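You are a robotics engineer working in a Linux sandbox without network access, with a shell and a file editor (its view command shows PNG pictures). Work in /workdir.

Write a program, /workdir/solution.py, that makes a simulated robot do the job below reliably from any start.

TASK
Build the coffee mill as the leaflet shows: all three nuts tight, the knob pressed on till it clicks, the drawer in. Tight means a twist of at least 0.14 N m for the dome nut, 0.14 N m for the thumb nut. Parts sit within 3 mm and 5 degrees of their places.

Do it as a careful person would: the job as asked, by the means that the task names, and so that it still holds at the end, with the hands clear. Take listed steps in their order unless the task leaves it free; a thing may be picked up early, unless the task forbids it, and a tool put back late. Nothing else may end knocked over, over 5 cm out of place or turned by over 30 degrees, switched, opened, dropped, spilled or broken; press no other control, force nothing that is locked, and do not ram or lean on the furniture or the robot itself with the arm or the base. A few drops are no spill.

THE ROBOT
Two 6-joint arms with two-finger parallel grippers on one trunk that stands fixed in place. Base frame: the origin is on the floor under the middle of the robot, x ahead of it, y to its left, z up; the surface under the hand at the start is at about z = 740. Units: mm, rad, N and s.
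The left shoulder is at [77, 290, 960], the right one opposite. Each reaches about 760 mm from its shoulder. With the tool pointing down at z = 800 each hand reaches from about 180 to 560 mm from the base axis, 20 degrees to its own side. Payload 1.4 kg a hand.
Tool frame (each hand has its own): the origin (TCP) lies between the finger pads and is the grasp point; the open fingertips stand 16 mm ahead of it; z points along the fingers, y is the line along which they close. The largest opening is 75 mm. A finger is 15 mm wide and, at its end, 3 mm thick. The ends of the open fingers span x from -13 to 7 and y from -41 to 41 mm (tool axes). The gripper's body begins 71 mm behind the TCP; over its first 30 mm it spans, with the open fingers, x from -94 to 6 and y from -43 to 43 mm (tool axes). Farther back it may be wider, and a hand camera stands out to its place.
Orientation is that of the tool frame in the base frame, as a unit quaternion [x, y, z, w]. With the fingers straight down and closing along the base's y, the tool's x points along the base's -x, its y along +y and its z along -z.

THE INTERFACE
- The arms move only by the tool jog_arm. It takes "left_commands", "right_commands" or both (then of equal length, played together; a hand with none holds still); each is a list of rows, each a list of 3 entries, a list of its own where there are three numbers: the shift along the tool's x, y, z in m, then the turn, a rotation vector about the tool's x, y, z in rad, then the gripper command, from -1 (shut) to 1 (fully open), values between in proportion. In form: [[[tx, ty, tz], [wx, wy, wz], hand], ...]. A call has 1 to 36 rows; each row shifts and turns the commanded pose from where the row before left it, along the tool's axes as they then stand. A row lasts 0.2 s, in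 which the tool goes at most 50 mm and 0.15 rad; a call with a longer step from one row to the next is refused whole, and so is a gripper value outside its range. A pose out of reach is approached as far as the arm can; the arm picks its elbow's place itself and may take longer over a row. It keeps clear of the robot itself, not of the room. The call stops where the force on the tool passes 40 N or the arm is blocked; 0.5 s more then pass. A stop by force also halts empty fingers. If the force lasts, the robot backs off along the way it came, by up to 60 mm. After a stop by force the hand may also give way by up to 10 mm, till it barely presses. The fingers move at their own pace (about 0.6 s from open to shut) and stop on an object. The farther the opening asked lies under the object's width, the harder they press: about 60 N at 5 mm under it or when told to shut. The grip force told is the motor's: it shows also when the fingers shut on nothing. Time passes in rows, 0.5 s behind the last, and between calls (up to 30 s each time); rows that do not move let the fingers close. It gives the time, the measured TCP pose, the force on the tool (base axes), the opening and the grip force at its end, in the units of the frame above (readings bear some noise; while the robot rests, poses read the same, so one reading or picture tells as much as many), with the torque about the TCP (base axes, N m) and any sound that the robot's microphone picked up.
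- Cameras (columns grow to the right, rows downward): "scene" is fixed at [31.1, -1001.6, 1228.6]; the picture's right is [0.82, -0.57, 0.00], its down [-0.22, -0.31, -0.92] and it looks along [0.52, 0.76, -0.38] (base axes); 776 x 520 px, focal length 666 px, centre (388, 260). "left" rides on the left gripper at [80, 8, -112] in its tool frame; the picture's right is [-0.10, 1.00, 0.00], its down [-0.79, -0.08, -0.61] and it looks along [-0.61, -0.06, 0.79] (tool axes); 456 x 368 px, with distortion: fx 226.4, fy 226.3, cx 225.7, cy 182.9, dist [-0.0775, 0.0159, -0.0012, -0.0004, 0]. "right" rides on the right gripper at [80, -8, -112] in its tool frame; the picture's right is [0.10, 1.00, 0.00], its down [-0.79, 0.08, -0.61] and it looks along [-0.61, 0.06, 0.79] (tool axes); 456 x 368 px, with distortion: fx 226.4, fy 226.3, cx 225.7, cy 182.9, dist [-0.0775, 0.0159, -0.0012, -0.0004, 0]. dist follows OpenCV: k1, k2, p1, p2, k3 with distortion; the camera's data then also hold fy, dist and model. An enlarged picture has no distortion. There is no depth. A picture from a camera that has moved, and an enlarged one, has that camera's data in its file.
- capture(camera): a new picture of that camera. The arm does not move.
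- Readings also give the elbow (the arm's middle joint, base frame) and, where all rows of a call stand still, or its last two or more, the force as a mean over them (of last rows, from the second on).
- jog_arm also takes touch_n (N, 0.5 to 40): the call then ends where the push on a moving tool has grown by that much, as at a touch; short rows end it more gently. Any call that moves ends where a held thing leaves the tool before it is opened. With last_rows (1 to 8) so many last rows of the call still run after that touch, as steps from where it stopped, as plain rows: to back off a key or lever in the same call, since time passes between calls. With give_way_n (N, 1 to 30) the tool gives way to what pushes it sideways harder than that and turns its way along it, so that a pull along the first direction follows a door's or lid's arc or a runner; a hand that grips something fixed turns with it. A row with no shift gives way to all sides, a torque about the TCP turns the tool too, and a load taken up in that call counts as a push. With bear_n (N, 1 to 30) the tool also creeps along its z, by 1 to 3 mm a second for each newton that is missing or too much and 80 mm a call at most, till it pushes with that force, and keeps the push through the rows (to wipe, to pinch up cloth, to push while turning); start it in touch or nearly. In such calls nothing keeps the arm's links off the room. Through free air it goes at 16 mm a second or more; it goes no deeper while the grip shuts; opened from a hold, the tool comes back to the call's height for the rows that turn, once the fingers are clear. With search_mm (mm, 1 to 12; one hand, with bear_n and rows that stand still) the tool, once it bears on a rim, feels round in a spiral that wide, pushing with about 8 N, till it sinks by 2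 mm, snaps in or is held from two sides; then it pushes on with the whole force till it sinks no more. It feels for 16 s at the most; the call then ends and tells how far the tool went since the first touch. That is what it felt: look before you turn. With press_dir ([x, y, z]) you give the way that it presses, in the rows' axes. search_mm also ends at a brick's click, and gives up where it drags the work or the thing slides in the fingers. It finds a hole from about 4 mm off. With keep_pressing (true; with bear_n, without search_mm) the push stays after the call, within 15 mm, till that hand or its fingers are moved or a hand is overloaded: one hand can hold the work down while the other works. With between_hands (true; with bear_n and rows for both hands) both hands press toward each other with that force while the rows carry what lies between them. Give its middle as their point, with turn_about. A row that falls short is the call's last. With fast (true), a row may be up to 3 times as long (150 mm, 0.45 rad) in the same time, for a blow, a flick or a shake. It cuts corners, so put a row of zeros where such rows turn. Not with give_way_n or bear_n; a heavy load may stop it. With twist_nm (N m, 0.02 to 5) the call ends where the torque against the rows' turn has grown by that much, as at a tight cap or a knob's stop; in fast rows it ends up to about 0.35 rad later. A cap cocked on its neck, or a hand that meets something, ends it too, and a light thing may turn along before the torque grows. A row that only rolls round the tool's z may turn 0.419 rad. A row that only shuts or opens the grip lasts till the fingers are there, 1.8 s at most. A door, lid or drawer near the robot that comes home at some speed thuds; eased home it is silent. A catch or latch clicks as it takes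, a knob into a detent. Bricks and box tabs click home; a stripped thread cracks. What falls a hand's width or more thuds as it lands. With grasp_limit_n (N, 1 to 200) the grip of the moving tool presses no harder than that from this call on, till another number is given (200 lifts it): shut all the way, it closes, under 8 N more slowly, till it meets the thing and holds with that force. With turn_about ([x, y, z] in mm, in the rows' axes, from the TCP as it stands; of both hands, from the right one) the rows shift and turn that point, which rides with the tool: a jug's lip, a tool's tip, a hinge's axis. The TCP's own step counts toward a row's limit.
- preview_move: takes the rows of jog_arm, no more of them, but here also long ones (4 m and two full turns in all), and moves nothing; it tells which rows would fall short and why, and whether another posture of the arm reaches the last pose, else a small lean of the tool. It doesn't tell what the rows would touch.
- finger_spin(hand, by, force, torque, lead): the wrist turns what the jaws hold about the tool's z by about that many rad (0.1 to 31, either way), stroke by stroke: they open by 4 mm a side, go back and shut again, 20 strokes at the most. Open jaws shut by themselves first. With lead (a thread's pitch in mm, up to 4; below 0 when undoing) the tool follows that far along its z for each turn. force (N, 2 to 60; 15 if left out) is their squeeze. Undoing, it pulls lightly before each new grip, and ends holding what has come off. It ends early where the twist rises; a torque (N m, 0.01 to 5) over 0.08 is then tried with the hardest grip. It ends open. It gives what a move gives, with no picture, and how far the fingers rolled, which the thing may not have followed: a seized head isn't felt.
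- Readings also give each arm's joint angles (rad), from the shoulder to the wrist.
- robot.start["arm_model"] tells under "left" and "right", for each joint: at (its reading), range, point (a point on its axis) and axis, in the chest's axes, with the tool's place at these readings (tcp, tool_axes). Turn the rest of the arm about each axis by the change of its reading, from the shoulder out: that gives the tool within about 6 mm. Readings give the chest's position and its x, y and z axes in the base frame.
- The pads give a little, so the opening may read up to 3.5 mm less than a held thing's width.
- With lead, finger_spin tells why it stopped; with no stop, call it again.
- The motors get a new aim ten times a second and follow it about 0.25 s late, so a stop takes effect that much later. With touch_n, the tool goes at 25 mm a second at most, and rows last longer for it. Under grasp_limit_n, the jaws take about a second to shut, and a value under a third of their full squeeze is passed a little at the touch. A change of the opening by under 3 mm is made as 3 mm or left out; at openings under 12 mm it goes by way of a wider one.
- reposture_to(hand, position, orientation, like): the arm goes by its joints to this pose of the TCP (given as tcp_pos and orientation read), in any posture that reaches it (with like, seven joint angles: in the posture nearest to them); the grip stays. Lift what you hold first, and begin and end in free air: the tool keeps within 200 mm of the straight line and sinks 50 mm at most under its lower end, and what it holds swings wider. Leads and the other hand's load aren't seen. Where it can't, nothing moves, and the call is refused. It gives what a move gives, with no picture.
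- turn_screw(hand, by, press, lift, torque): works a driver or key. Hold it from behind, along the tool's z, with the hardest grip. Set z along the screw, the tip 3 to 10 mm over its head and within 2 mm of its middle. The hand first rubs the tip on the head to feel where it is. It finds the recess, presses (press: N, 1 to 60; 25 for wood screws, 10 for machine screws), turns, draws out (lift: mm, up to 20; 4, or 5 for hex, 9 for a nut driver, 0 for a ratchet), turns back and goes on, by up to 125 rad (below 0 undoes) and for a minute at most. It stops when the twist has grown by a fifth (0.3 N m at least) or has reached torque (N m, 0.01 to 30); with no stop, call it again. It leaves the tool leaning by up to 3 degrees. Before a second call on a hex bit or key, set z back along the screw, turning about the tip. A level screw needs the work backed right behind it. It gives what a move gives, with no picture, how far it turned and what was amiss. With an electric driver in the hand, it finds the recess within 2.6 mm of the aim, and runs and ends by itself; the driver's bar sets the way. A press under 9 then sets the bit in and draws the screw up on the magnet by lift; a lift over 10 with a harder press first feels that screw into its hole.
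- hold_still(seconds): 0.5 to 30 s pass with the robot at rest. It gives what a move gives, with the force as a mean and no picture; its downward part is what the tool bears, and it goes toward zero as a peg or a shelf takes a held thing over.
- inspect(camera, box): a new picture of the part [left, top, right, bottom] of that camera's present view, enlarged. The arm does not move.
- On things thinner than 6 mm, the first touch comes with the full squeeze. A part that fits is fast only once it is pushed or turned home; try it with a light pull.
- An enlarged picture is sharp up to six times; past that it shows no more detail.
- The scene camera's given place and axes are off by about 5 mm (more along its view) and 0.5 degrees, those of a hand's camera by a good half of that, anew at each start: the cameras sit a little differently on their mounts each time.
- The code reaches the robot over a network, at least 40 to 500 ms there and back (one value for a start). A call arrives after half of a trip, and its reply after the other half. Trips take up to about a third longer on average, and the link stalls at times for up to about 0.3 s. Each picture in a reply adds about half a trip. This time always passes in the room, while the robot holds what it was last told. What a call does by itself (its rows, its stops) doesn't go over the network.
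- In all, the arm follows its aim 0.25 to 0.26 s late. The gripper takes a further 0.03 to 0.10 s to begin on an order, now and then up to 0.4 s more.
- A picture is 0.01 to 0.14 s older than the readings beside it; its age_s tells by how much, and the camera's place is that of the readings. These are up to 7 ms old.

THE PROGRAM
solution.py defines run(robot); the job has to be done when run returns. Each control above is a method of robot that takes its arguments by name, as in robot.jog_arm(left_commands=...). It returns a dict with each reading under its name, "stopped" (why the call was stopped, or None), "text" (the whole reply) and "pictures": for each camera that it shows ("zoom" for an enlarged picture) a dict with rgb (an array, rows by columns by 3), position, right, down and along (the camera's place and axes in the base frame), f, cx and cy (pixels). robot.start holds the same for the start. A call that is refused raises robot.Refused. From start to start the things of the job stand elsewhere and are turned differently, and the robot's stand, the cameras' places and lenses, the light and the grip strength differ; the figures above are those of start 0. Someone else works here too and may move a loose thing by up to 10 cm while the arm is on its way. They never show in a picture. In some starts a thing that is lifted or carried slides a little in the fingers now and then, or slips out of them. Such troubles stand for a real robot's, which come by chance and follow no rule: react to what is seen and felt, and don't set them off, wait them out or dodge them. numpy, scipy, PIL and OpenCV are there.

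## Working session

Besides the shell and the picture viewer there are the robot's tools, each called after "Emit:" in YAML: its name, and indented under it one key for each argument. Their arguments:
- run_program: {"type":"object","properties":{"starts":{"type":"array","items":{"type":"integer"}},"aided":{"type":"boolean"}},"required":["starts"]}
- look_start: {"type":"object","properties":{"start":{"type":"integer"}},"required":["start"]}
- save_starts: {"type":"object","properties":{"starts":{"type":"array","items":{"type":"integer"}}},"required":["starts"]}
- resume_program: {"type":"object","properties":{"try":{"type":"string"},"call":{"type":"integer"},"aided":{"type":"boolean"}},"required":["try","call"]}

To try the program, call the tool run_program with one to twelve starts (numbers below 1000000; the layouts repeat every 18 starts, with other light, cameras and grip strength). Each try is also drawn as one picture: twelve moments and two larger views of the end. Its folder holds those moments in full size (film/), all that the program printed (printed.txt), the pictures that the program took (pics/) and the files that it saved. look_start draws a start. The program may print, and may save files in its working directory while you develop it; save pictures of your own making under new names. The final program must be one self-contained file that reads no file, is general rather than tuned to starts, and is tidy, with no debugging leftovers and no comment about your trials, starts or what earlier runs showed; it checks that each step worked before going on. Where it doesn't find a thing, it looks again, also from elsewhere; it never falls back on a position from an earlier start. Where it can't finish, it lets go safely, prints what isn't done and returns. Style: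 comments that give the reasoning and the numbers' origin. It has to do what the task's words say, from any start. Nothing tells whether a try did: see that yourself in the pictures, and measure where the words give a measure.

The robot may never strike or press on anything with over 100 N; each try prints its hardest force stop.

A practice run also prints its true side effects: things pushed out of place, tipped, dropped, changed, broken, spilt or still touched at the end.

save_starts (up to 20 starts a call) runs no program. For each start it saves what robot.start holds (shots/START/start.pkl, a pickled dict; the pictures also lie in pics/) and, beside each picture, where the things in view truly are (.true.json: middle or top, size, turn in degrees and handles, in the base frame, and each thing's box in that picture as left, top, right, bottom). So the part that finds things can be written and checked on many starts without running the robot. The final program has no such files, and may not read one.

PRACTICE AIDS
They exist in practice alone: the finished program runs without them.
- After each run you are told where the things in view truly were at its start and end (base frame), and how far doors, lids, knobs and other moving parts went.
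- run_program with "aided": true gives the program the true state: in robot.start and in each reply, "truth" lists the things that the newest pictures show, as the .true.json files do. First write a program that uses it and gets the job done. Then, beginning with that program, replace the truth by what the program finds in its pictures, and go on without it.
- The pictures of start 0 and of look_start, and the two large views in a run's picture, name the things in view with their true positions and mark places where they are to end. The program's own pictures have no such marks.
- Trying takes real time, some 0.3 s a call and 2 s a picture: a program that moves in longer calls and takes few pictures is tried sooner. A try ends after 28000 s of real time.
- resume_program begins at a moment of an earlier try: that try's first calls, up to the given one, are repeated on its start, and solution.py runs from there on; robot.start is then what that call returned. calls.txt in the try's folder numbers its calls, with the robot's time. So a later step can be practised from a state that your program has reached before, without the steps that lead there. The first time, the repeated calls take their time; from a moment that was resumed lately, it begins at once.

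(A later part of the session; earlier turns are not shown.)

```bash
cd /workdir; cat src/72_mill.py src/74_nuts.py
```

```text
    # Measuring the mill

    def two_views(self, watcher, points):
        """Enlarged pictures of the points from the left hand and from the watching one."""
        wides = [(arm, self.eyes.look(arm)) for arm in (self.left, watcher) if arm]
        self.note("located", [wide.located for _, wide in wides])
        self.carry(self.left)
        return [self.close_up(arm, wide, points) for arm, wide in wides if wide.located or arm is self.left]

    def find_mill(self, watcher):
        box = self.part("box")
        self.refit(box, self.two_views(watcher, apply(box.T, box.shape.knots)), STANDING, 6)
        for thing in self.bench.things:
            if thing.seat is not None:
                thing.T = box.T @ thing.seat

    def fitted(self, thing):
        thing.seat = inv(self.part("box").T) @ thing.T

    def spindle_tip(self, views=()):
        """The spindle's pin stays in its bearing, but it may lean."""
        spindle = self.part("spindle")
        if views:
            self.refit(spindle, views, np.eye(6)[:, 3:5] * 0.02, 5)
            self.fitted(spindle)
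        return apply(spindle.T, (0, 0, SPINDLE_TOP - SEATS["spindle"]))

    # Fitting a part

    def bring(self, thing, seats, rise, grasps=None):
        """Fetch a part and hold it a little more than rise over one of its seats on the box.

        Gives its goal there, and the hand that watches."""
        box, arm = self.part("box"), self.left
        _, goal = self.fetch(thing, box.T @ seats, (rise + 8) * EZ, [arm], grasps)
        seat = inv(box.T) @ goal
        self.go(arm, self.over(goal, rise + 12))
        watcher = self.watch(arm, goal[:3, 3] + rise * EZ, [thing])
        self.find_mill(watcher)
        return box.T @ seat, watcher

    def over(self, goal, rise):
        """The left tool's pose that has the held part so high over the goal."""
        return shifted(goal, rise * EZ) @ inv(self.left.hold)

    def measure(self, watcher, *points):
        """See how the part sits in the fingers; gives the views, which also show the points."""
        arm = self.left
        views = self.two_views(watcher, np.vstack([apply(arm.held.T, arm.held.shape.knots), *points]))
        self.check_hold(arm, views)
        return views

    def line_up(self, goal, rise, mouth=0.0, turn=0.02):
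        arm = self.left
        self.slide(arm, self.over(goal, rise + 5), 40, free=False)
        self.eyes.look(arm)
        arm.settle(self.over(goal, rise + 2.5), 0.7, apply(arm.hold, (0, 0, mouth)), turn)
        self.note("before", arm, self.over(goal, rise))

    def enter(self, goal, rise, depth, mouth=0.0, turn=0.02, twist=0.0):
        """Lower the held part through a narrow place, which it meets so high over the goal.

        A part that only fits at the right turn is also twisted to and fro if it sticks."""
        arm = self.left
        point = apply(arm.hold, (0, 0, mouth))
        self.line_up(goal, rise, mouth, turn)
        inside = self.over(goal, rise - depth)
        for radius in (0.3, 1.3, 2.5, None) if twist else (2, 3.5, None):
            if arm.creep(inside, point, 1.3 * turn):
                self.carry(arm)
                self.note("inside", arm, inside)
                return
            self.note("stuck", arm, inside)
            if radius:
                self.wiggle(shifted(inside, (arm.T - inside)[2, 3] * EZ), radius, twist)
        self.carry(arm)
        raise Trouble(f"the {arm.held.name} does not go in")

    def wiggle(self, tool, radius, twist=0.0):
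        """Feel for the hole in a small circle, pressing lightly."""
        arm, weight = self.left, self.left.load
        axis = apply(tool, arm.hold[:3, 3])
        arm.bear(weight - 2.5)
        tools = [pose(axis + radius * heading(angle), rot(EZ * twist * np.sin(2 * angle))) @ shifted(tool, -axis)
                 for angle in np.linspace(0, 2 * np.pi, 29 if twist else 10)]
        arm.follow([arm.angles(T, 0.0) for T in tools + [tool] * 2], free=False)
        arm.bear(weight)

    def set_home(self, goal, watcher, rise):
        """Press the held part onto its seat, leave it there, and see that it sits right."""
        arm, thing = self.left, self.left.held
        self.slide(arm, self.over(goal, 0), 30, free=False)
        arm.bear(-4)
        self.note("pressed", arm, self.over(goal, 0))
        self.measure(watcher)
        self.note("seat", inv(goal) @ thing.T)
        if abs(thing.T[2, 3] - goal[2, 3]) > 2:
            raise Trouble(f"the {thing.name} does not reach its seat")
        self.leave(goal, watcher, rise)

    def leave(self, goal, watcher, rise):
        arm, thing = self.left, self.left.held
        self.release(arm)
        self.fitted(thing)
        self.rise(arm, rise + 8)
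        views = self.two_views(watcher, apply(thing.T, thing.shape.knots))
        self.refit(thing, views, np.diag([1, 1, 2, 0.02, 0.02, 0.02]), 4)
        self.note("left", inv(goal) @ thing.T, inv(self.part("box").T) @ thing.T)
        self.fitted(thing)
        off = change_between(goal, thing.T)
        # The crank hangs down until its nut is on.
        slant = np.radians(25 if thing.name == "crank" else 6)
        thing.home = norm(off[:2]) < 4 and abs(off[2]) < 2.5 + 3 * (thing.name == "crank") and norm(off[3:5]) < slant
        if not thing.home:
            raise Trouble(f"the {thing.name} does not sit right")

    def set_spindle(self):
        clear = TOP - SEATS["spindle"] + 5
        goal, watcher = self.bring(self.part("spindle"), seats_of("spindle"), clear)
        self.measure(watcher)
        self.enter(goal, 7, 5)          # the pin is 7 mm long
        self.set_home(goal, watcher, clear + 12)

    def over_spindle(self, name, seats, grasps=None):
        """Bring a part over the spindle's tip; gives its goal, that goal in line with the tip, and the watcher."""
        clear = SPINDLE_TOP - SEATS[name]
        goal, watcher = self.bring(self.part(name), seats, clear, grasps)
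        tip = self.spindle_tip(self.measure(watcher, self.spindle_tip() - 25 * EZ))
        return goal, shifted(goal, (tip - goal[:3, 3]) * [1, 1, 0]), watcher

    def set_burr(self):
        goal, in_line, watcher = self.over_spindle("ring burr", seats_of("ring burr"))
        clear = SPINDLE_TOP - SEATS["ring burr"]
        self.slide(self.left, self.over(in_line, clear + 5))
        self.slide(self.left, self.over(in_line, clear - 35))
        self.enter(goal, TOP - SEATS["ring burr"], 5)
        self.set_home(goal, watcher, clear)

    def set_hopper(self):
        goal, in_line, watcher = self.over_spindle("hopper", seats_of("hopper", 2, np.pi / 4))
        clear = SPINDLE_TOP - SEATS["hopper"]
        self.enter(in_line, clear - BOSS, SHOULDERS, BOSS)
        self.enter(goal, STUD_TOP - TOP, 4, turn=0.007, twist=0.03)
        self.set_home(goal, watcher, clear)

    def set_lid(self):
        _, in_line, watcher = self.over_spindle("lid", seats_of("lid"))
        clear = SPINDLE_TOP - SEATS["lid"]
        self.slide(self.left, self.over(in_line, clear + 5))
        # Its bore is wide for the spindle, but narrow for the hopper's boss, on which the sleeve sits.
        self.enter(in_line, SEATS["sleeve"] - SEATS["lid"] - LID_BORE, 6, LID_BORE)
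        self.set_home(in_line, watcher, clear)

    def slip_on(self, name):
        goal, in_line, watcher = self.over_spindle(name, seats_of(name))
        clear = SPINDLE_TOP - SEATS[name]
        self.enter(in_line, clear, SHOULDERS)
        self.set_home(goal, watcher, clear)

    # The nuts

    def free_turn(self, nut, seat):
        """The first and last heading of the longest stroke that the left hand can give a nut."""
        arm, grasp = self.left, GRASPS[nut.name][0]
        hand, solids = gripper(LOOSE, True), self.bench.solids([nut], arm)
        if self.right.held is None:     # then it will make way
            solids.pop()

        def free(yaw):
            tools = [upright(*seat[:3, 3] + rise * EZ, yaw) @ grasp.T for rise in (2, 7)]
            return all(arm.reaches(T) and min(hand.gap(T, *solid) for solid in solids) > 2 for T in tools)

        outward = np.arctan2(*(seat[:3, 3] - arm.chain.base)[1::-1])
        runs = [list(run) for fits, run in groupby(outward + np.radians(range(120, -121, -5)), free) if fits]
        run = max(runs, key=len, default=[])
        if len(run) < 10:
            raise Trouble(f"there is no room to turn the {nut.name}")
        return run[0], run[-1]

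    def stroke(self, nut, last, step):
        """Turn the gripped nut on to the heading last; gives whether it met resistance."""
        arm, grasp = self.left, GRASPS[nut.name][0]
        centre, yaw = nut.T[:3, 3], yaw_of(arm.T @ inv(grasp.T))
        commands = arm.led(arm.arc_to(upright(*centre, yaw) @ grasp.T, centre, -clockwise(yaw, last), step, PITCH))
        stopped = arm.play([*commands, commands[-1]], False, fast=True, twist_nm=0.12)
        turned = clockwise(yaw, yaw_of(arm.T @ inv(grasp.T)))
        nut.T = upright(*centre - EZ * PITCH * turned / (2 * np.pi), yaw - turned)
        self.note("stroke", arm, nut.T @ grasp.T, arm.torque, np.degrees(turned))
        return stopped is not None

    def turn_back(self, nut, first, step):
        arm, grasp = self.left, GRASPS[nut.name][0]
        arm.opening = LOOSE
        arm.play([arm.q] * 2, False)
        arm.follow(arm.arc_to(nut.T @ grasp.T, nut.T[:3, 3], clockwise(first, yaw_of(nut.T), 1.5), step), fast=True)
        nut.T = upright(*nut.T[:3, 3], first)
        self.note("back", arm, nut.T @ grasp.T)

    def tighten(self, nut, last):
        """Turn on by degrees until the wrist feels the twist; False if the stroke ends first."""
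        arm, grasp = self.left, GRASPS[nut.name][0]
        while clockwise(yaw_of(nut.T), last) > 0.05:
            before = arm.angles(nut.T @ grasp.T)
            # Once the nut is hard down, the twist grows by 4 N m for each radian of the command.
            nut.T = nut.T @ pose(R=rot(-EZ * np.clip((1.3 * TIGHT - arm.torque[2]) / 4, 0.03, 0.08)))
            q = arm.angles(nut.T @ grasp.T, 0.0)
            arm.play([q + arm.band * np.clip((q - before) / 0.002, -1, 1)] * 2, False)
            self.note("twist", arm, nut.T @ grasp.T, arm.torque)
            if arm.torque[2] > TIGHT:
                return True
        return False

    def caught(self):
        """Whether the thread holds the nut against a light tug aside."""
        arm, start = self.left, self.left.T
        tug = 9 * start[:3, 1] + 3 * EZ
        self.slide(arm, shifted(start, tug), 30, free=False)
        self.note("tug", arm, start)
        return (arm.T - start)[:3, 3] @ unit(tug) < 4.5

    def start_nut(self, seat, clear):
        """Set the held nut on the tip of its thread, which is so long, and turn it till it catches."""
        arm, nut = self.left, self.left.held
        first, last = self.free_turn(nut, seat)
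        seat = upright(*seat[:3, 3], first - 0.05)
        for radius in (1.2, 2.2, 3.2):
            arm.follow(arm.arc_to(arm.T, nut.T[:3, 3], clockwise(first - 0.05, yaw_of(nut.T), 1.5), 0.12))
            self.line_up(seat, clear)
            arm.creep(self.over(seat, clear - 0.5), arm.hold[:3, 3])
            self.note("on tip", arm, self.over(seat, clear))
            self.wiggle(arm.T, radius)
            self.carry(arm)
            self.note("wiggled", arm, self.over(seat, clear))
            nut.T = upright(*nut.T[:3, 3], yaw_of(nut.T))
            arm.held = None
            arm.bear(-3)
            self.stroke(nut, last, 0.12)
            arm.bear(0)
            if self.caught():
                return self.fitted(nut)
            arm.held = nut
            self.rise(arm, 10)
        raise Trouble(f"the {nut.name} does not catch its thread")

    def run_down(self, nut, seat, watcher):
        """Screw on a nut that has caught its thread; the left hand is round it."""
        arm, grasp = self.left, GRASPS[nut.name][0]
        first, last = self.free_turn(nut, seat)
        self.note("range", np.degrees([first, last]))
        for count in range(40):
            self.turn_back(nut, first, 0.25 if count else 0.12)
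            if count % 4 == 0:
                self.find_nut(nut, seat, watcher)
            arm.settle(nut.T @ grasp.T, 2.5, (0, 0, TIP), 0.035)
            self.grip(arm, 0)
            if abs(arm.width + 1.8 - grasp.width) > 3:
                raise Trouble(f"the fingers have missed the {nut.name}")
            if self.stroke(nut, last, 0.25) and self.tighten(nut, last):
                return
        raise Trouble(f"the {nut.name} does not get tight")

    def find_nut(self, nut, seat, watcher):
        views = self.two_views(watcher, apply(nut.T, nut.shape.knots))
        found = self.refit(nut, views, np.eye(6)[:, :3] * [2, 2, 1], 3) > 0.3
        self.note("nut", inv(seat) @ nut.T)
        self.fitted(nut)
        return found

    def return_to_nut(self, nut):
        """Bring the open left hand round a nut that is on its thread."""
        nut.T = upright(*nut.T[:3, 3], np.mean(self.free_turn(nut, nut.T)))
        if not self.take(self.left, nut, GRASPS[nut.name][0], 25 * EZ):
            raise Trouble(f"the fingers have missed the {nut.name}")
        self.left.held = None

    def leave_nut(self, nut, seat, watcher):
        arm = self.left
        arm.opening = LOOSE
        arm.play([arm.q] * 3, False)
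        self.rise(arm, 35)
        nut.home = self.find_nut(nut, seat, watcher) and (nut.T - seat)[2, 3] < 2.2
        if not nut.home:
            raise Trouble(f"the {nut.name} is not down on its seat")

    def set_thumb_nut(self, stud):
        box, seat = self.part("box"), pose((*stud, SEATS["thumb nut"]))
        for nut in self.bench.named("thumb nut"):
            if nut.seat is not None and norm((nut.seat - seat)[:2, 3]) < 8:
                goal, watcher = box.T @ seat, self.look_over(nut.middle + 70 * EZ)
                self.return_to_nut(nut)
                break
        else:
            nut, clear = self.part("thumb nut"), STUD_TOP - SEATS["thumb nut"]
            start = self.free_turn(nut, box.T @ seat)[0] - yaw_of(box.T)
            seats = np.array([seat @ upright(0, 0, 0, start - less) for less in (0.1, 0.3)])
            # From 20 mm over the stud, the hand's own camera still sees it under the nut.
            goal, watcher = self.bring(nut, seats, clear + 18, GRASPS["thumb nut"][:1])
            tip = Thing("stud", box.T @ pose((*stud, 0)))
            self.refit(tip, self.measure(watcher, apply(tip.T, tip.shape.knots)),
                       np.eye(6)[:, :3] * [1.5, 1.5, 0.5], 3, box)
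            goal = shifted(goal, (tip.T - goal)[:3, 3] * [1, 1, 0])
            self.start_nut(goal, clear)
        self.run_down(nut, goal, watcher)
        self.leave_nut(nut, goal, watcher)
```

```bash
cd /workdir; cat src/76_top.py src/80_run.py; cat dev/common.py dev/e8.py
```

```text
    # The crank, its nut and its knob

    def look_over(self, point, watched=True):
        """Bring the empty left hand's camera nearly over a point of the mill; gives the watcher."""
        arm = self.left
        outward = np.arctan2(*(point - arm.chain.base)[1::-1])
        arm.opening = Arm.OPEN
        tools = [pose(point + 35 * heading(outward) + 40 * EZ, hand_axes(outward, lean))
                 for lean in (0, 0.1, 0.2, 0.3, 0.45)]     # so high up, the wrist can't bend straight down
        self.go(arm, next(filter(arm.reaches, tools), tools[-1]))
        watcher = self.watch(arm, point, []) if watched else None
        self.find_mill(watcher)
        return watcher

    def find_square(self):
        """The turn from the box's x to the nearest flat of the spindle's square."""
        spindle, box = self.part("spindle"), self.part("box")
        watcher = self.look_over(self.spindle_tip())
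        views = self.two_views(watcher, [self.spindle_tip(), self.spindle_tip() - 15 * EZ])
        square = Thing("square", upright(*self.spindle_tip(views)[:2], spindle.T[2, 3]))
        self.refit(square, views, np.diag([0.6, 0.6, 0.4, 0, 0, 0.05]), 1, spindle,
                   [square.T @ turn for turn in turns(72)[:18]])
        return wrap(yaw_of(square.T) - yaw_of(box.T), np.pi / 2)

    def crank_error(self):
        """The turn that would bring the crank to where the leaflet shows it."""
        return wrap(yaw_of(self.part("box").T) - yaw_of(self.part("crank").T))

    def swing_crank(self):
        """With the left hand on the crank's nut or knob."""
        arm, crank, angle = self.left, self.part("crank"), self.crank_error()
        if abs(angle) > 0.03:
            grip = inv(arm.T) @ crank.T
            arm.follow(arm.arc_to(arm.T, crank.T[:3, 3], angle, 0.05), free=False)
            crank.T = upright(*crank.T[:3, 3], yaw_of(arm.T @ grip))
            self.fitted(crank)
            self.carry(arm)
            self.note("swung", arm, arm.T, np.degrees([angle, wrap(yaw_of(self.part("box").T) - yaw_of(crank.T))]))

    def set_crank(self):
        """On the flat that points it at the right arm, which has to hold it for the nut."""
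        arm, box = self.left, self.part("box")
        towards = np.arctan2(*(self.right.chain.base - box.T[:3, 3])[1::-1]) + 0.2 - yaw_of(box.T)
        yaw = towards + wrap(self.find_square() - towards, np.pi / 2)
        _, in_line, watcher = self.over_spindle("crank", seats_of("crank", 1, yaw))
        clear = SPINDLE_TOP - SEATS["crank"]
        self.enter(in_line, clear, clear - 4, turn=0.015, twist=0.12)
        self.set_home(in_line, watcher, clear + 10)

    def hold_crank(self):
        """The right hand takes the crank's pin, from the side so as to stay under the left one,
        and lifts the crank level."""
        arm, crank = self.right, self.part("crank")
        level = upright(*self.spindle_tip()[:2], TABLE + SEATS["crank"] - 1, yaw_of(crank.T))
        ways = [(sum(costs), grasp) for grasp in STEADY for costs in [
            [cost for T in (crank.T, level) for cost, _ in self.bench.holds(
                arm, crank, T[None], [grasp], -40 * (T @ grasp.T)[:3, 2]).values()] + [2 * grasp.cost]]
                if len(costs) == 3]
        if not ways:
            raise Trouble("the crank cannot be held")
        arm.grasp = min(ways, key=lambda way: way[0])[1]
        arm.opening, tool = arm.grasp.opening, crank.T @ arm.grasp.T
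        self.note("steady", STEADY.index(arm.grasp), len(ways))
        self.go(arm, shifted(tool, -40 * tool[:3, 2]))
        self.eyes.look(arm)
        self.slide(arm, shifted(tool, 4 * tool[:3, 2]), 30)
        arm.settle(shifted(tool, 4 * tool[:3, 2]), 2.5, turn=0.04)
        self.grip(arm, 0)
        self.note("shut", arm, tool)
        arm.held, arm.hold = crank, inv(arm.T) @ crank.T
        if arm.width < 2:
            raise Trouble("the right hand has missed the crank")
        self.slide(arm, level @ inv(arm.hold), 20, free=False)
        self.note("level", arm, level @ inv(arm.hold), diff(level, crank.T))

    def let_go_of_crank(self):
        arm = self.right
        arm.play([arm.q], False)
        self.release(arm)
        self.slide(arm, shifted(arm.T, -50 * arm.T[:3, 2]))

    def set_dome_nut(self):
        nut, box, crank = self.part("dome nut"), self.part("box"), self.part("crank")
        if nut.seat is None:
            outward = np.arctan2(*(box.T[:3, 3] - self.left.chain.base)[1::-1])
            seats = seats_of("dome nut", 1, outward + 0.3 - yaw_of(box.T))
            _, in_line, watcher = self.over_spindle("dome nut", seats, GRASPS["dome nut"][:1])
            self.find_crank(watcher)
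            self.hold_crank()
            self.start_nut(in_line, SPINDLE_TOP - SEATS["dome nut"])
        else:
            self.find_crank(self.look_over(nut.middle))
            in_line = upright(*nut.T[:2, 3], TABLE + SEATS["dome nut"])
            self.return_to_nut(nut)
            self.hold_crank()
        self.run_down(nut, in_line, None)
        self.let_go_of_crank()
        self.park(self.right)
        # By its tight nut the crank is turned on to where the leaflet shows it.
        self.turn_back(nut, np.mean(self.free_turn(nut, in_line)) - self.crank_error() / 2, 0.25)
        self.grip(self.left, 0)
        self.swing_crank()
        self.leave_nut(nut, in_line, None)

    def find_crank(self, watcher):
        """Until its nut is on, the crank hangs down by up to a quarter of a radian."""
        crank = self.part("crank")
        level = upright(*self.spindle_tip()[:2], TABLE + SEATS["crank"], yaw_of(crank.T))
        poses = [level @ pose(15 * droop * EZ, rot(droop * EY)) for droop in (0, 0.12, 0.24)]
        views = self.two_views(watcher, np.vstack([apply(T, crank.shape.knots) for T in poses]))
        self.refit(crank, views, np.diag([1, 1, 1, 0.05, 0.05, 0.1]), 8, starts=poses)
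        self.fitted(crank)

    def set_knob(self):
        arm, knob, crank = self.left, self.part("knob"), self.part("crank")
        self.find_crank(self.look_over(crank.middle + 20 * EZ))
        seat = pose((*PIN, SEATS["knob"] - SEATS["crank"]))
        goal, watcher = self.bring(knob, crank.seat @ seat @ turns(24), PIN_LENGTH + 12)
        self.find_crank(watcher)
        self.measure(watcher)
        goal = upright(*(crank.T @ seat)[:3, 3], yaw_of(goal))
        self.enter(goal, PIN_LENGTH, 6)
        self.slide(arm, self.over(goal, 0), 20, free=False)
        arm.bear(-3)
        self.note("pressed", arm, self.over(goal, 0))
        self.leave(goal, watcher, 30)

    def press_knob(self):
        """Take the knob from above and press it home."""
        arm, knob, crank = self.left, self.part("knob"), self.part("crank")
        outward = np.arctan2(*(knob.middle - arm.chain.base)[1::-1])
        knob.T = upright(*knob.T[:3, 3], outward)
        if not self.take(arm, knob, PRESS, 27 * EZ):
            raise Trouble("the knob was missed")
        arm.load_point = apply(arm.hold, (0, 0, 28))
        for force in (12, 20, 28, 36, 45):
            if not self.clicked:
                self.clicked = arm.push(force)
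                self.carry(arm)
                self.note("push", arm, knob.T @ PRESS.T, force, (inv(crank.T) @ knob.T)[:3, 3])
        if not self.clicked:
            raise Trouble("the knob does not click")
        self.swing_crank()
        self.leave(crank.T @ pose((*PIN, 8)), None, 30)
        self.find_crank(self.look_over(crank.middle + 35 * EZ))
        self.note("crank", np.degrees(self.crank_error()))
        knob.T = crank.T @ pose((*PIN, 8))
        self.fitted(knob)
        if abs(self.crank_error()) > np.radians(3.5):
            raise Trouble("the crank does not point as in the leaflet")

    # The drawer

    def pulled_out(self, distance, rise=0.0):
        """The drawer's pose when it stands out of the box by so much."""
        return self.part("box").T @ pose((0, -69.8 - distance, FLOOR + rise))

    def set_drawer(self):
        """Into its opening, which leaves 1.4 mm to each side and 3 mm above, as far as the hand can go."""
        arm, drawer, box = self.left, self.part("drawer"), self.part("box")

        def tool(distance, rise=1.5):
            return self.pulled_out(distance, rise) @ inv(arm.hold)

        if drawer.seat is not None:
            return self.find_drawer(self.look_over(self.pulled_out(100, 90)[:3, 3], False))
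        self.fetch(drawer, self.pulled_out(38, 2)[None], -95 * box.T[:3, 1], [arm], GRASPS["drawer"][:16])
        self.go(arm, tool(DEPTH + 20, 20))
        watcher = self.watch(arm, self.pulled_out(30, 50)[:3, 3], [drawer])
        for radius in (3, 6, 9):
            self.find_mill(watcher)
            self.measure(watcher)
            self.slide(arm, tool(DEPTH + 10, 3), 40, free=False)
            self.measure(watcher)
            end, (across, inwards, _) = apply(arm.hold, (0, DEPTH, 0)), box.T[:3, :3].T
            arm.settle(tool(DEPTH + 5), 0.7, end, 0.012)
            self.note("before", arm, tool(DEPTH + 5))
            if not arm.creep(tool(DEPTH - 5), end, 0.02, inwards):
                self.note("stuck", arm, tool(DEPTH - 5))
                arm.follow([arm.angles(shifted(tool(DEPTH - 9), radius * (angle < 7) * (
                    across * np.cos(angle) + EZ * np.sin(angle) / 2)), 0.0)
                            for angle in np.arange(0, 8, 0.7)], free=False)
            self.note("drawer", arm, tool(DEPTH - 5))
            if (arm.T - tool(DEPTH))[:3, 3] @ inwards > 3:
                break
            self.slide(arm, tool(DEPTH + 15, 4), 30, free=False)
        else:
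            raise Trouble("the drawer does not go in")
        for distance in (90, 64, 38):
            self.slide(arm, tool(distance), 25, free=False)
            self.note("drawer", arm, tool(distance))
            if norm((arm.T - tool(distance))[:3, 3]) > 14:
                self.slide(arm, tool(DEPTH + 20, 3), 25, free=False)
                raise Trouble("the drawer jams")
        self.release(arm)
        drawer.T = self.pulled_out(-(inv(self.pulled_out(0)) @ drawer.T)[1, 3])
        self.fitted(drawer)
        self.rise(arm, 45)
        self.find_drawer(watcher)

    def find_drawer(self, watcher):
        drawer, box = self.part("drawer"), self.part("box")
        along = np.c_[np.r_[10 * box.T[:3, 1], 0, 0, 0], np.diag([1.5, 1.5, 0.5, 0, 0, 0.015])]
        self.refit(drawer, self.two_views(watcher, apply(drawer.T, block(56, (-30, 0), (0, 41)))), along, 6)
        self.fitted(drawer)
        self.note("drawer at", drawer.seat)

    def shut_drawer(self):
        arm, drawer, box = self.left, self.part("drawer"), self.part("box")
        inwards = box.T[:3, 1]
        R = hand_axes(yaw_of(box.T) + np.pi / 2, np.radians(40))
        face = apply(drawer.T, (0, -28, 21.5))
        way = -69.8 - drawer.seat[1, 3]
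        tool = pose(face - R @ (-3, 0, TIP), R)
        arm.opening = 0
        self.go(arm, shifted(tool, -15 * inwards))
        self.eyes.look(arm)
        arm.settle(shifted(tool, -10 * inwards), 2)
        self.slide(arm, shifted(tool, (way - 6) * inwards), 25, free=False)
        self.note("pushed", arm, shifted(tool, way * inwards))
        self.slide(arm, shifted(tool, (way + 5) * inwards), 8, free=False)
        self.note("pushed", arm, shifted(tool, way * inwards))
        drawer.seat[1, 3] += (arm.T - tool)[:3, 3] @ inwards
        self.slide(arm, shifted(arm.T, -30 * inwards + 30 * EZ), free=False)
        self.look_over(self.pulled_out(100, 60)[:3, 3], False)      # from above, its depth shows
        self.find_drawer(None)
        drawer.home = drawer.seat[1, 3] > -69.8 - 2
        if not drawer.home:
            raise Trouble("the drawer is not shut")

    # The whole

    def steps(self):
        return [("box", self.set_box), ("spindle", self.set_spindle), ("ring burr", self.set_burr),
                ("hopper", self.set_hopper),
                ("first thumb nut", lambda: self.set_thumb_nut(STUDS[0])),
                ("second thumb nut", lambda: self.set_thumb_nut(STUDS[1])),
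                ("lid", self.set_lid), ("sleeve", lambda: self.slip_on("sleeve")),
                ("setting ring", lambda: self.slip_on("setting ring")), ("crank", self.set_crank),
                ("dome nut", self.set_dome_nut), ("knob", self.set_knob), ("click of the knob", self.press_knob),
                ("drawer", self.set_drawer), ("closing of the drawer", self.shut_drawer)]

    def start_afresh(self):
        """With empty hands, and a new look at everything."""
        for arm in self.arms:
            self.let_go(arm)
        for thing in self.bench.things[1:]:     # what was let slip on the spindle has slid down it
            over = inv(self.stock[0].T) @ thing.T
            if thing.seat is None and norm(over[:2, 3]) < 8 and 40 < over[2, 3] < SPINDLE_TOP and thing.name in SEATS:
                thing.seat = upright(*over[:2, 3], SEATS[thing.name], yaw_of(over))
        self.take_stock()

    def attempt(self, step):
        """Gives whether the step has worked out, in a few tries."""
        for tries in range(5):
            try:
                if tries or not self.bench.things:
                    self.start_afresh()
                step()
                return True
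            except (Trouble, self.robot.Refused) as trouble:
                self.note("trouble")
                print(f"Trying again: {trouble}.")
        return False

    def retire(self):
        for move, arm in product((self.let_go, self.park), self.arms):
            try:
                move(arm)
            except (Trouble, self.robot.Refused) as trouble:
                print(f"While drawing the hands back: {trouble}.")


def run(robot):
    job = Job(robot)
    steps = job.steps()
    while steps and job.attempt(steps[0][1]):
        del steps[0]
    job.retire()
    print("Not done: " + ", ".join(name for name, _ in steps) if steps else "The mill is built.")
def _note(self, kind, *a):
    t = f'[{self.robot.n} {self.robot.t:.0f}s]'
    if kind == 'refit':
        th, T, borne, views, bl = a; dbg(t, 'refit', th.name, round(borne, 2), diff(th.T, T), 'at', show(T), 'snap', _SN[0] + 1)
        for v in views: snap(v, [(th.shape, T)], th.name, blockers=bl)
    elif kind == 'closer':
        th, sc, T, v = a; dbg(t, 'closer', th.name, round(sc, 2), show(T), 'snap', _SN[0] + 1); snap(v, [(th.shape, T)], 'closer ' + th.name)
    elif kind == 'trouble':
        import traceback; e = _sys.exc_info(); tb = traceback.extract_tb(e[2])
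        dbg(t, '!! TROUBLE', e[1], '@', '>'.join(f.name for f in tb[1:]), '|', *[extra(x.reply)[:150] for x in self.arms[:1]])
    elif kind == 'stock':
        tr = [x for e in self.robot.log[-60:] for x in truth_things(e[3].get('truth') or [])]; out = []
        for n, T in zip(a[::2], a[1::2]):
            o = [norm(x.middle - apply(T, SHAPES[n].middle)) for x in tr if x.name == n] if T is not None else None
            out.append(f'{n} MISSING' if T is None else f'{n} off {min(o):.0f}' if o and min(o) > 10 else '')
        dbg(t, 'stock', *filter(None, out))
    elif kind == 'plan':
        th, np_, nd, direct, way = a
        dbg(t, 'plan', th.name, np_, nd, 'direct' if direct else 'relay', way and (round(way[0], 2), way[1].side, (GRASPS[th.name] + ROUGH.get(th.name, [])).index(way[2]), show(way[3]), '->', show(way[4])), 'cpu', round(_time.process_time()))
    elif a and isinstance(a[0], Arm): dbg(t, kind, a[0].side, diff(a[1], a[0].T), 'F', a[0].force, 'w', a[0].width, extra(a[0].reply)[:200], *a[2:])
    else: dbg(t, kind, *[show(x) if np.shape(x) == (4, 4) else x for x in a])
Hands.note = _note
def run(robot):
    import traceback
    robot = Recorder(robot); got = resumed(robot)
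    try:
        job, label = got or (Job(robot), None)
        steps = job.steps(); names = [None] + [n for n, _ in steps]
        for n, f in steps[names.index(label):]:
            if not job.attempt(f): dbg('!! GAVE UP', n); break
            checkpoint(job, n)
            if n == LAST: break
        job.retire(); dbg('== end', robot.t)
    except Exception: dbg('!! CRASH', traceback.format_exc())
    finally:
        pickle.dump(robot.log, open('log.pkl', 'wb')); pickle.dump(robot.start, open('start.pkl', 'wb'))
LAST = None
```

```bash
cd /workdir; cat dev/rec.py dev/session.py dev/replay.py dev/off.py dev/b.sh dev/s.py; ls cases | grep 046 | sed 's/_[0-9]\{4\}_/ /' | sort | uniq -c | head -120
```

```text
# ---- development only ----
import pickle, time as _time, sys as _sys
np.set_printoptions(precision=2, suppress=True, linewidth=200)
_OUT = None
def dbg(*a):
    global _OUT
    if _OUT is None: _OUT = open('out.txt', 'w')
    print(*a, file=_OUT, flush=True)
_KEYS = ('time', 'chest', 'tcp_pos', 'orientation', 'wrist_', 'grip_width', 'grasp_force', 'joint angles', 'elbow', 'mean force', 'joints allow')
def extra(r):
    return ' | '.join(l for l in r['text'].split('\n') if not any(k in l[:28] for k in _KEYS))
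class Recorder:
    def __init__(s, robot):
        s.robot = robot; s.start = robot.start; s.Refused = robot.Refused; s.n = 0; s.log = []; s.t = 0
    def __getattr__(s, name):
        f = getattr(s.robot, name)
        def call(**k):
            s.n += 1
            r = f(**k)
            s.t = r.get('time', s.t)
            s.log.append((s.n, name, k, {a: b for a, b in r.items() if a != 'pictures'}))
            return r
        return call
def strip(v):
    import copy
    v = copy.copy(v); v.cache = {}
    return dict(v.__dict__)
# ---- development only: checkpoints ----
import types, io, glob, os
_mod = types.ModuleType('millmod'); _mod.__dict__.update(globals()); _sys.modules['millmod'] = _mod
for _k, _v in list(globals().items()):
    if isinstance(_v, type) and _v.__module__ in (globals().get('__name__'), 'builtins') and _k[0] != '_' and _v.__qualname__ == _k and _k not in dir(__import__('builtins')):
        _v.__module__ = 'millmod'
class _P(pickle.Pickler):
    def persistent_id(s, o):
        if isinstance(o, Recorder): return ('robot',)
        if isinstance(o, Shape):
            for k, v in SHAPES.items():
                if v is o: return ('shape', k)
        if isinstance(o, View): o.cache = {}
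        return None
def loads_state(f, robot=None):
    class U(pickle.Unpickler):
        def persistent_load(s, p): return robot if p[0] == 'robot' else SHAPES[p[1]]
    return U(open(f, 'rb')).load()
def checkpoint(job, label):
    r = job.robot; r.hold_still(seconds=0.5)
    _P(open(f'ck_{r.n:04d}_{label.replace(" ", "_")}.pkl', 'wb')).dump((job, r.n, r.t))
    dbg(f'== checkpoint {label}: call {r.n} t={r.t} cpu={_time.process_time():.0f}')
def resumed(robot):
    """the checkpoint whose readings match this start, if it is a resumed try"""
    if robot.start['time'] < 1: return None
    me = os.path.basename(os.getcwd()).split('start')[-1]
    for f in sorted(glob.glob(f'/workdir/runs/*_start{me}/ck_*.pkl'), reverse=True):
        idx = open(os.path.dirname(f) + '/out.txt').read()
        n = int(os.path.basename(f)[3:7])
        ts = [float(l.split('t=')[1].split()[0]) for l in idx.split('\n') if l.startswith('== checkpoint') and f'call {n} ' in l]
        if ts and -0.06 < robot.start['time'] - ts[0] < (0.06 if '_start' in f and int(f.split('/')[-2][:3]) > 14 else 1.5):
            job, robot.n, robot.t = loads_state(f, robot); dbg('resumed from', f); return job, os.path.basename(f)[8:-4].replace('_', ' ')
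    raise RuntimeError(f'no checkpoint for {robot.start["time"]}')
_SN = [0]
def snap(view, items, label, scale=2, blockers=()):
    im = cv2.resize((255 * (view.rgb / 255.) ** 0.8).astype(np.uint8), None, fx=scale, fy=scale, interpolation=cv2.INTER_CUBIC)
    for sh, T in items:
        p, _ = sh.outline(T, view, blockers, count=250)
        if len(p) == 0: continue
        for x, y in np.rint((view.project(apply(T, p)) + 0.5) * scale - 0.5).astype(int): im[max(y - 1, 0):y + 1, max(x - 1, 0):x + 1] = (0, 255, 0)
    _SN[0] += 1; os.makedirs('snaps', exist_ok=True)
    cv2.imwrite(f'snaps/{_SN[0]:03d}_{label.replace(" ", "_")}.jpg', im[..., ::-1])
def show(T): return np.r_[T[:3, 3], np.degrees([yaw_of(T), tilt_of(T)])]
def diff(A, B): return change_between(A, B) * [1, 1, 1, 57.3, 57.3, 57.3]
TRUTH_NAMES = {'mill box': 'box', 'burr spindle': 'spindle', 'ring burr': 'ring burr', 'mill hopper': 'hopper', 'hopper lid': 'lid', 'spacer sleeve': 'sleeve', 'grind setting ring': 'setting ring', 'mill crank': 'crank', 'grounds drawer': 'drawer', 'thumb nut': 'thumb nut', 'dome nut': 'dome nut', 'crank knob': 'knob'}
def truth_things(truth):
    out = []
    for t in truth:
        n = TRUTH_NAMES.get(t['name'])
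        if n is None or 'centre' not in t or any(o.name == n and norm(o.middle - t['centre']) < 3 for o in out): continue
        R = rot(EZ * np.radians(t['yaw'])) @ rot(EX * np.radians(t['tilt']))
        out.append(Thing(n, pose(np.array(t['centre']) - R @ SHAPES[n].middle, R)))
    return out
"""replay.py RUNDIR: runs that try's own solution.py on its recorded replies; dumps the seeing cases to cases/."""
import sys, os, glob, json, pickle, importlib.util, numpy as np, cv2
run = os.path.abspath(sys.argv[1]); start = run.split('start')[-1]; tag = os.path.basename(run)
log = pickle.load(open(run + '/log.pkl', 'rb'))
files = [f for f in sorted(glob.glob(run + '/pics/*.png'), key=lambda f: int(os.path.basename(f).split('_')[0])) if not os.path.basename(f).startswith('000')]
class End(BaseException): pass
class Robot:
    class Refused(Exception): pass
    def __init__(s): s.start = pickle.load(open(run + '/start.pkl' if os.path.exists(run + '/start.pkl') else f'/workdir/shots/{start}/start.pkl', 'rb')); s.i = 0; s.k = 0
    def __getattr__(s, name):
        def call(**kw):
            if s.i >= len(log): raise End
            n, nm, k, r = log[s.i]; s.i += 1
            if nm != name: print('diverged at', n, nm, name); raise End
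            r = dict(r)
            if name in ('capture', 'inspect'):
                f = files[s.k]; s.k += 1
                d = json.load(open(f[:-4] + '.json')); d['rgb'] = np.ascontiguousarray(cv2.imread(f)[..., ::-1])
                r['pictures'] = {'zoom' if name == 'inspect' else kw['camera']: d}
            return r
        return call
os.makedirs(f'/tmp/replay/{tag}', exist_ok=True); os.chdir(f'/tmp/replay/{tag}')
spec = importlib.util.spec_from_file_location('solution', run + '/solution.py'); S = importlib.util.module_from_spec(spec); sys.modules['solution'] = S; spec.loader.exec_module(S)
os.makedirs('/workdir/cases', exist_ok=True)
def truth_of(job, thing):
    for e in reversed(log[:job.robot.n]):
        o = [x for x in S.truth_things(e[3].get('truth') or []) if x.name == thing.name]
        if o: return min(o, key=lambda x: S.norm(x.middle - thing.middle)).T
def dump(kind, job, *what): S._P(open(f'/workdir/cases/{tag}_{job.robot.n:04d}_{kind}.pkl', 'wb')).dump(what)
_fa = S.Hands.find_again
def find_again(self, thing, views):
    bl = [s for s in self.bench.solids([thing], whole=False) if s[0].distance(s[1], thing.middle) < 200]
    dump('again_' + thing.name.replace(' ', '_'), self, thing.name, thing.T, views, bl, truth_of(self, thing)); return _fa(self, thing, views)
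S.Hands.find_again = find_again
_w = S.Hands.watch
def watch(self, arm, point, but, *a):
    got = _w(self, arm, point, but, *a)
    if got is None and not a: dump('watch', self, self, point, but)
    return got
S.Hands.watch = watch
_F = S.Finder.__init__
def init(self, table, views):
    job = sys._getframe(1).f_locals['self']; n = job.robot.n
    tr = [t for e in log[max(n - 45, 0):n] for t in e[3].get('truth') or []][::-1]
    S._P(open(f'/workdir/cases/{tag}_{n:04d}_finder.pkl', 'wb')).dump((table, views, tr, [(t.name, t.T, t.seat) for t in job.stock]))
    _F(self, table, views)
S.Finder.__init__ = init
_ch = S.Hands.check_hold
def check_hold(self, arm, views):
    self.carry(arm); th = arm.held
    bl = [s for s in self.bench.solids([th], whole=False) if s[0].distance(s[1], th.middle) < 200]
    dump('hold_' + th.name.replace(' ', '_'), self, th.name, th.T, [S.strip(v) for v in views], bl, arm.T, truth_of(self, th)); return _ch(self, arm, views)
S.Hands.check_hold = check_hold
try: S.run(Robot())
except End: pass
import sys; sys.path.insert(0,'/workdir')
from solution import *
import json
def pic(f):
    d=json.load(open(f[:-4]+'.json')); d['rgb']=cv2.imread(f)[...,::-1]; return d
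import glob
def replay(run, job, calls=None):
    """(call, arm, view) of the hand pictures of a run, located"""
    log=pickle.load(open(run+'/log.pkl','rb')); files=[f for f in sorted(glob.glob(run+'/pics/*.png'),key=lambda f:int(os.path.basename(f).split('_')[0])) if not os.path.basename(f).startswith('000')]
    shots=[e for e in log if e[1] in('capture','inspect')]; files=files[-len(shots):]
    arms={a.side:a for a in job.arms}; wide={}; out=[]; k=0
    for n,name,kw,r in log:
        if name in('jog_arm','hold_still'):
            for a in job.arms: a.read(r); a.bias=np.zeros(6)
            continue
        f=files[k]; k+=1
        if kw['camera']=='scene' or (calls and not calls[0]<=n<=calls[1]): continue
        a=arms[kw['camera']]; v=View(pic(f))
        if name=='capture':
            job.eyes.place(v,a,a.T); v.located=job.eyes.map.locate(v,10) is not None; wide[a.side]=v
        else:
            if a.side not in wide: continue
            w=wide[a.side]; v.T=w.T@inv(w.given)@v.given; v.located=w.located
            v.blind=cv2.dilate(gripper(round(a.width)).draw(np.zeros(v.blind.shape,np.uint8),w.T@inv(a.mount),v),np.ones((5,5),np.uint8))>0
        out.append((n,a.side,v))
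    return out
def survey(n): return loads_state(f'/workdir/v/survey{n}.pkl')
cd /workdir; python dev/build.py dev/rec.py dev/session.py dev/common.py dev/$1.py && python -m pyflakes solution.py 2>/dev/null | head; python -c "import solution"
import sys
def sub(f,a,b,n=1):
    f='/workdir/'+f; s=open(f).read(); assert a in s,(f,a); open(f,'w').write(s.replace(a,b,n))
      1 044_start37 again_spindle.pkl
      2 046_start54 again_box.pkl
      1 046_start54 again_hopper.pkl
      1 046_start54 again_ring_burr.pkl
      2 046_start54 again_setting_ring.pkl
      2 046_start54 again_sleeve.pkl
      5 046_start54 again_spindle.pkl
      6 046_start54 again_thumb_nut.pkl
      2 046_start54 finder.pkl
      2 046_start54 hold_hopper.pkl
      2 046_start54 hold_ring_burr.pkl
      2 046_start54 hold_spindle.pkl
      2 046_start54 hold_thumb_nut.pkl
      2 046_start55 again_box.pkl
      2 046_start55 again_crank.pkl
      2 046_start55 again_ring_burr.pkl
      2 046_start55 again_setting_ring.pkl
      2 046_start55 again_sleeve.pkl
      3 046_start55 again_spindle.pkl
      5 046_start55 finder.pkl
      2 046_start55 hold_spindle.pkl
      2 046_start57 again_box.pkl
      3 046_start57 again_crank.pkl
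      3 046_start57 again_hopper.pkl
      1 046_start57 again_lid.pkl
      3 046_start57 again_ring_burr.pkl
      3 046_start57 again_setting_ring.pkl
      1 046_start57 again_sleeve.pkl
      3 046_start57 again_spindle.pkl
      8 046_start57 again_thumb_nut.pkl
      8 046_start57 finder.pkl
      2 046_start57 hold_crank.pkl
      3 046_start57 hold_hopper.pkl
      2 046_start57 hold_lid.pkl
      2 046_start57 hold_ring_burr.pkl
      2 046_start57 hold_setting_ring.pkl
      2 046_start57 hold_sleeve.pkl
      2 046_start57 hold_spindle.pkl
      2 046_start57 hold_thumb_nut.pkl
     30 046_start59 again_box.pkl
      1 046_start59 again_crank.pkl
      6 046_start59 again_dome_nut.pkl
      1 046_start59 again_hopper.pkl
      3 046_start59 again_lid.pkl
      3 046_start59 again_ring_burr.pkl
      4 046_start59 again_setting_ring.pkl
      3 046_start59 again_sleeve.pkl
      3 046_start59 again_spindle.pkl
      6 046_start59 again_thumb_nut.pkl
      7 046_start59 finder.pkl
      2 046_start59 hold_crank.pkl
      1 046_start59 hold_dome_nut.pkl
      2 046_start59 hold_hopper.pkl
      2 046_start59 hold_lid.pkl
      2 046_start59 hold_ring_burr.pkl
      2 046_start59 hold_setting_ring.pkl
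      2 046_start59 hold_sleeve.pkl
      2 046_start59 hold_spindle.pkl
      2 046_start59 hold_thumb_nut.pkl
      2 046_start59 watch.pkl
      2 046_start60 again_box.pkl
      4 046_start60 again_crank.pkl
      3 046_start60 again_dome_nut.pkl
      1 046_start60 again_hopper.pkl
     25 046_start60 again_knob.pkl
      1 046_start60 again_lid.pkl
      2 046_start60 again_ring_burr.pkl
      1 046_start60 again_setting_ring.pkl
      1 046_start60 again_sleeve.pkl
      3 046_start60 again_spindle.pkl
      4 046_start60 again_thumb_nut.pkl
      6 046_start60 finder.pkl
      2 046_start60 hold_crank.pkl
      1 046_start60 hold_dome_nut.pkl
      2 046_start60 hold_hopper.pkl
      1 046_start60 hold_knob.pkl
      2 046_start60 hold_lid.pkl
      2 046_start60 hold_ring_burr.pkl
      2 046_start60 hold_setting_ring.pkl
      2 046_start60 hold_sleeve.pkl
      2 046_start60 hold_spindle.pkl
      2 046_start60 hold_thumb_nut.pkl
      2 046_start62 again_box.pkl
      2 046_start62 again_lid.pkl
      7 046_start62 again_ring_burr.pkl
      2 046_start62 again_sleeve.pkl
      3 046_start62 again_spindle.pkl
      4 046_start62 again_thumb_nut.pkl
      5 046_start62 finder.pkl
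      4 046_start62 hold_ring_burr.pkl
      2 046_start62 hold_spindle.pkl
      1 046_start62 watch.pkl
      2 046_start68 again_ring_burr.pkl
      1 046_start68 again_spindle.pkl
      2 046_start68 again_thumb_nut.pkl
      2 046_start68 finder.pkl
      4 046_start69 again_box.pkl
      2 046_start69 again_hopper.pkl
      3 046_start69 again_ring_burr.pkl
      2 046_start69 again_setting_ring.pkl
      2 046_start69 again_sleeve.pkl
      7 046_start69 again_spindle.pkl
      5 046_start69 again_thumb_nut.pkl
      4 046_start69 finder.pkl
      2 046_start69 hold_hopper.pkl
      2 046_start69 hold_ring_burr.pkl
      3 046_start69 hold_spindle.pkl
      1 046_start69 watch.pkl
```

```bash
cd /workdir; ls v | tail -20; ls runs | tail -12; ls runs/046_start59 | head -40
```

```text
stock34.pkl
stock35.pkl
survey18.pkl
survey19.pkl
survey20.pkl
survey21.pkl
survey22.pkl
survey23.pkl
survey24.pkl
survey25.pkl
survey26.pkl
survey27.pkl
survey28.pkl
survey29.pkl
survey30.pkl
survey31.pkl
survey32.pkl
survey33.pkl
survey34.pkl
survey35.pkl
044_start39
044_start44
044_start50
044_start51
046_start54
046_start55
046_start57
046_start59
046_start60
046_start62
046_start68
046_start69
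calls.txt
ck_0478_box.pkl
ck_0547_spindle.pkl
ck_0587_ring_burr.pkl
ck_0697_hopper.pkl
ck_0844_first_thumb_nut.pkl
ck_1882_second_thumb_nut.pkl
ck_1940_lid.pkl
ck_1989_sleeve.pkl
ck_2041_setting_ring.pkl
ck_2095_crank.pkl
film
film.png
log.pkl
out.txt
pics
printed.txt
snaps
solution.py
start.pkl
```

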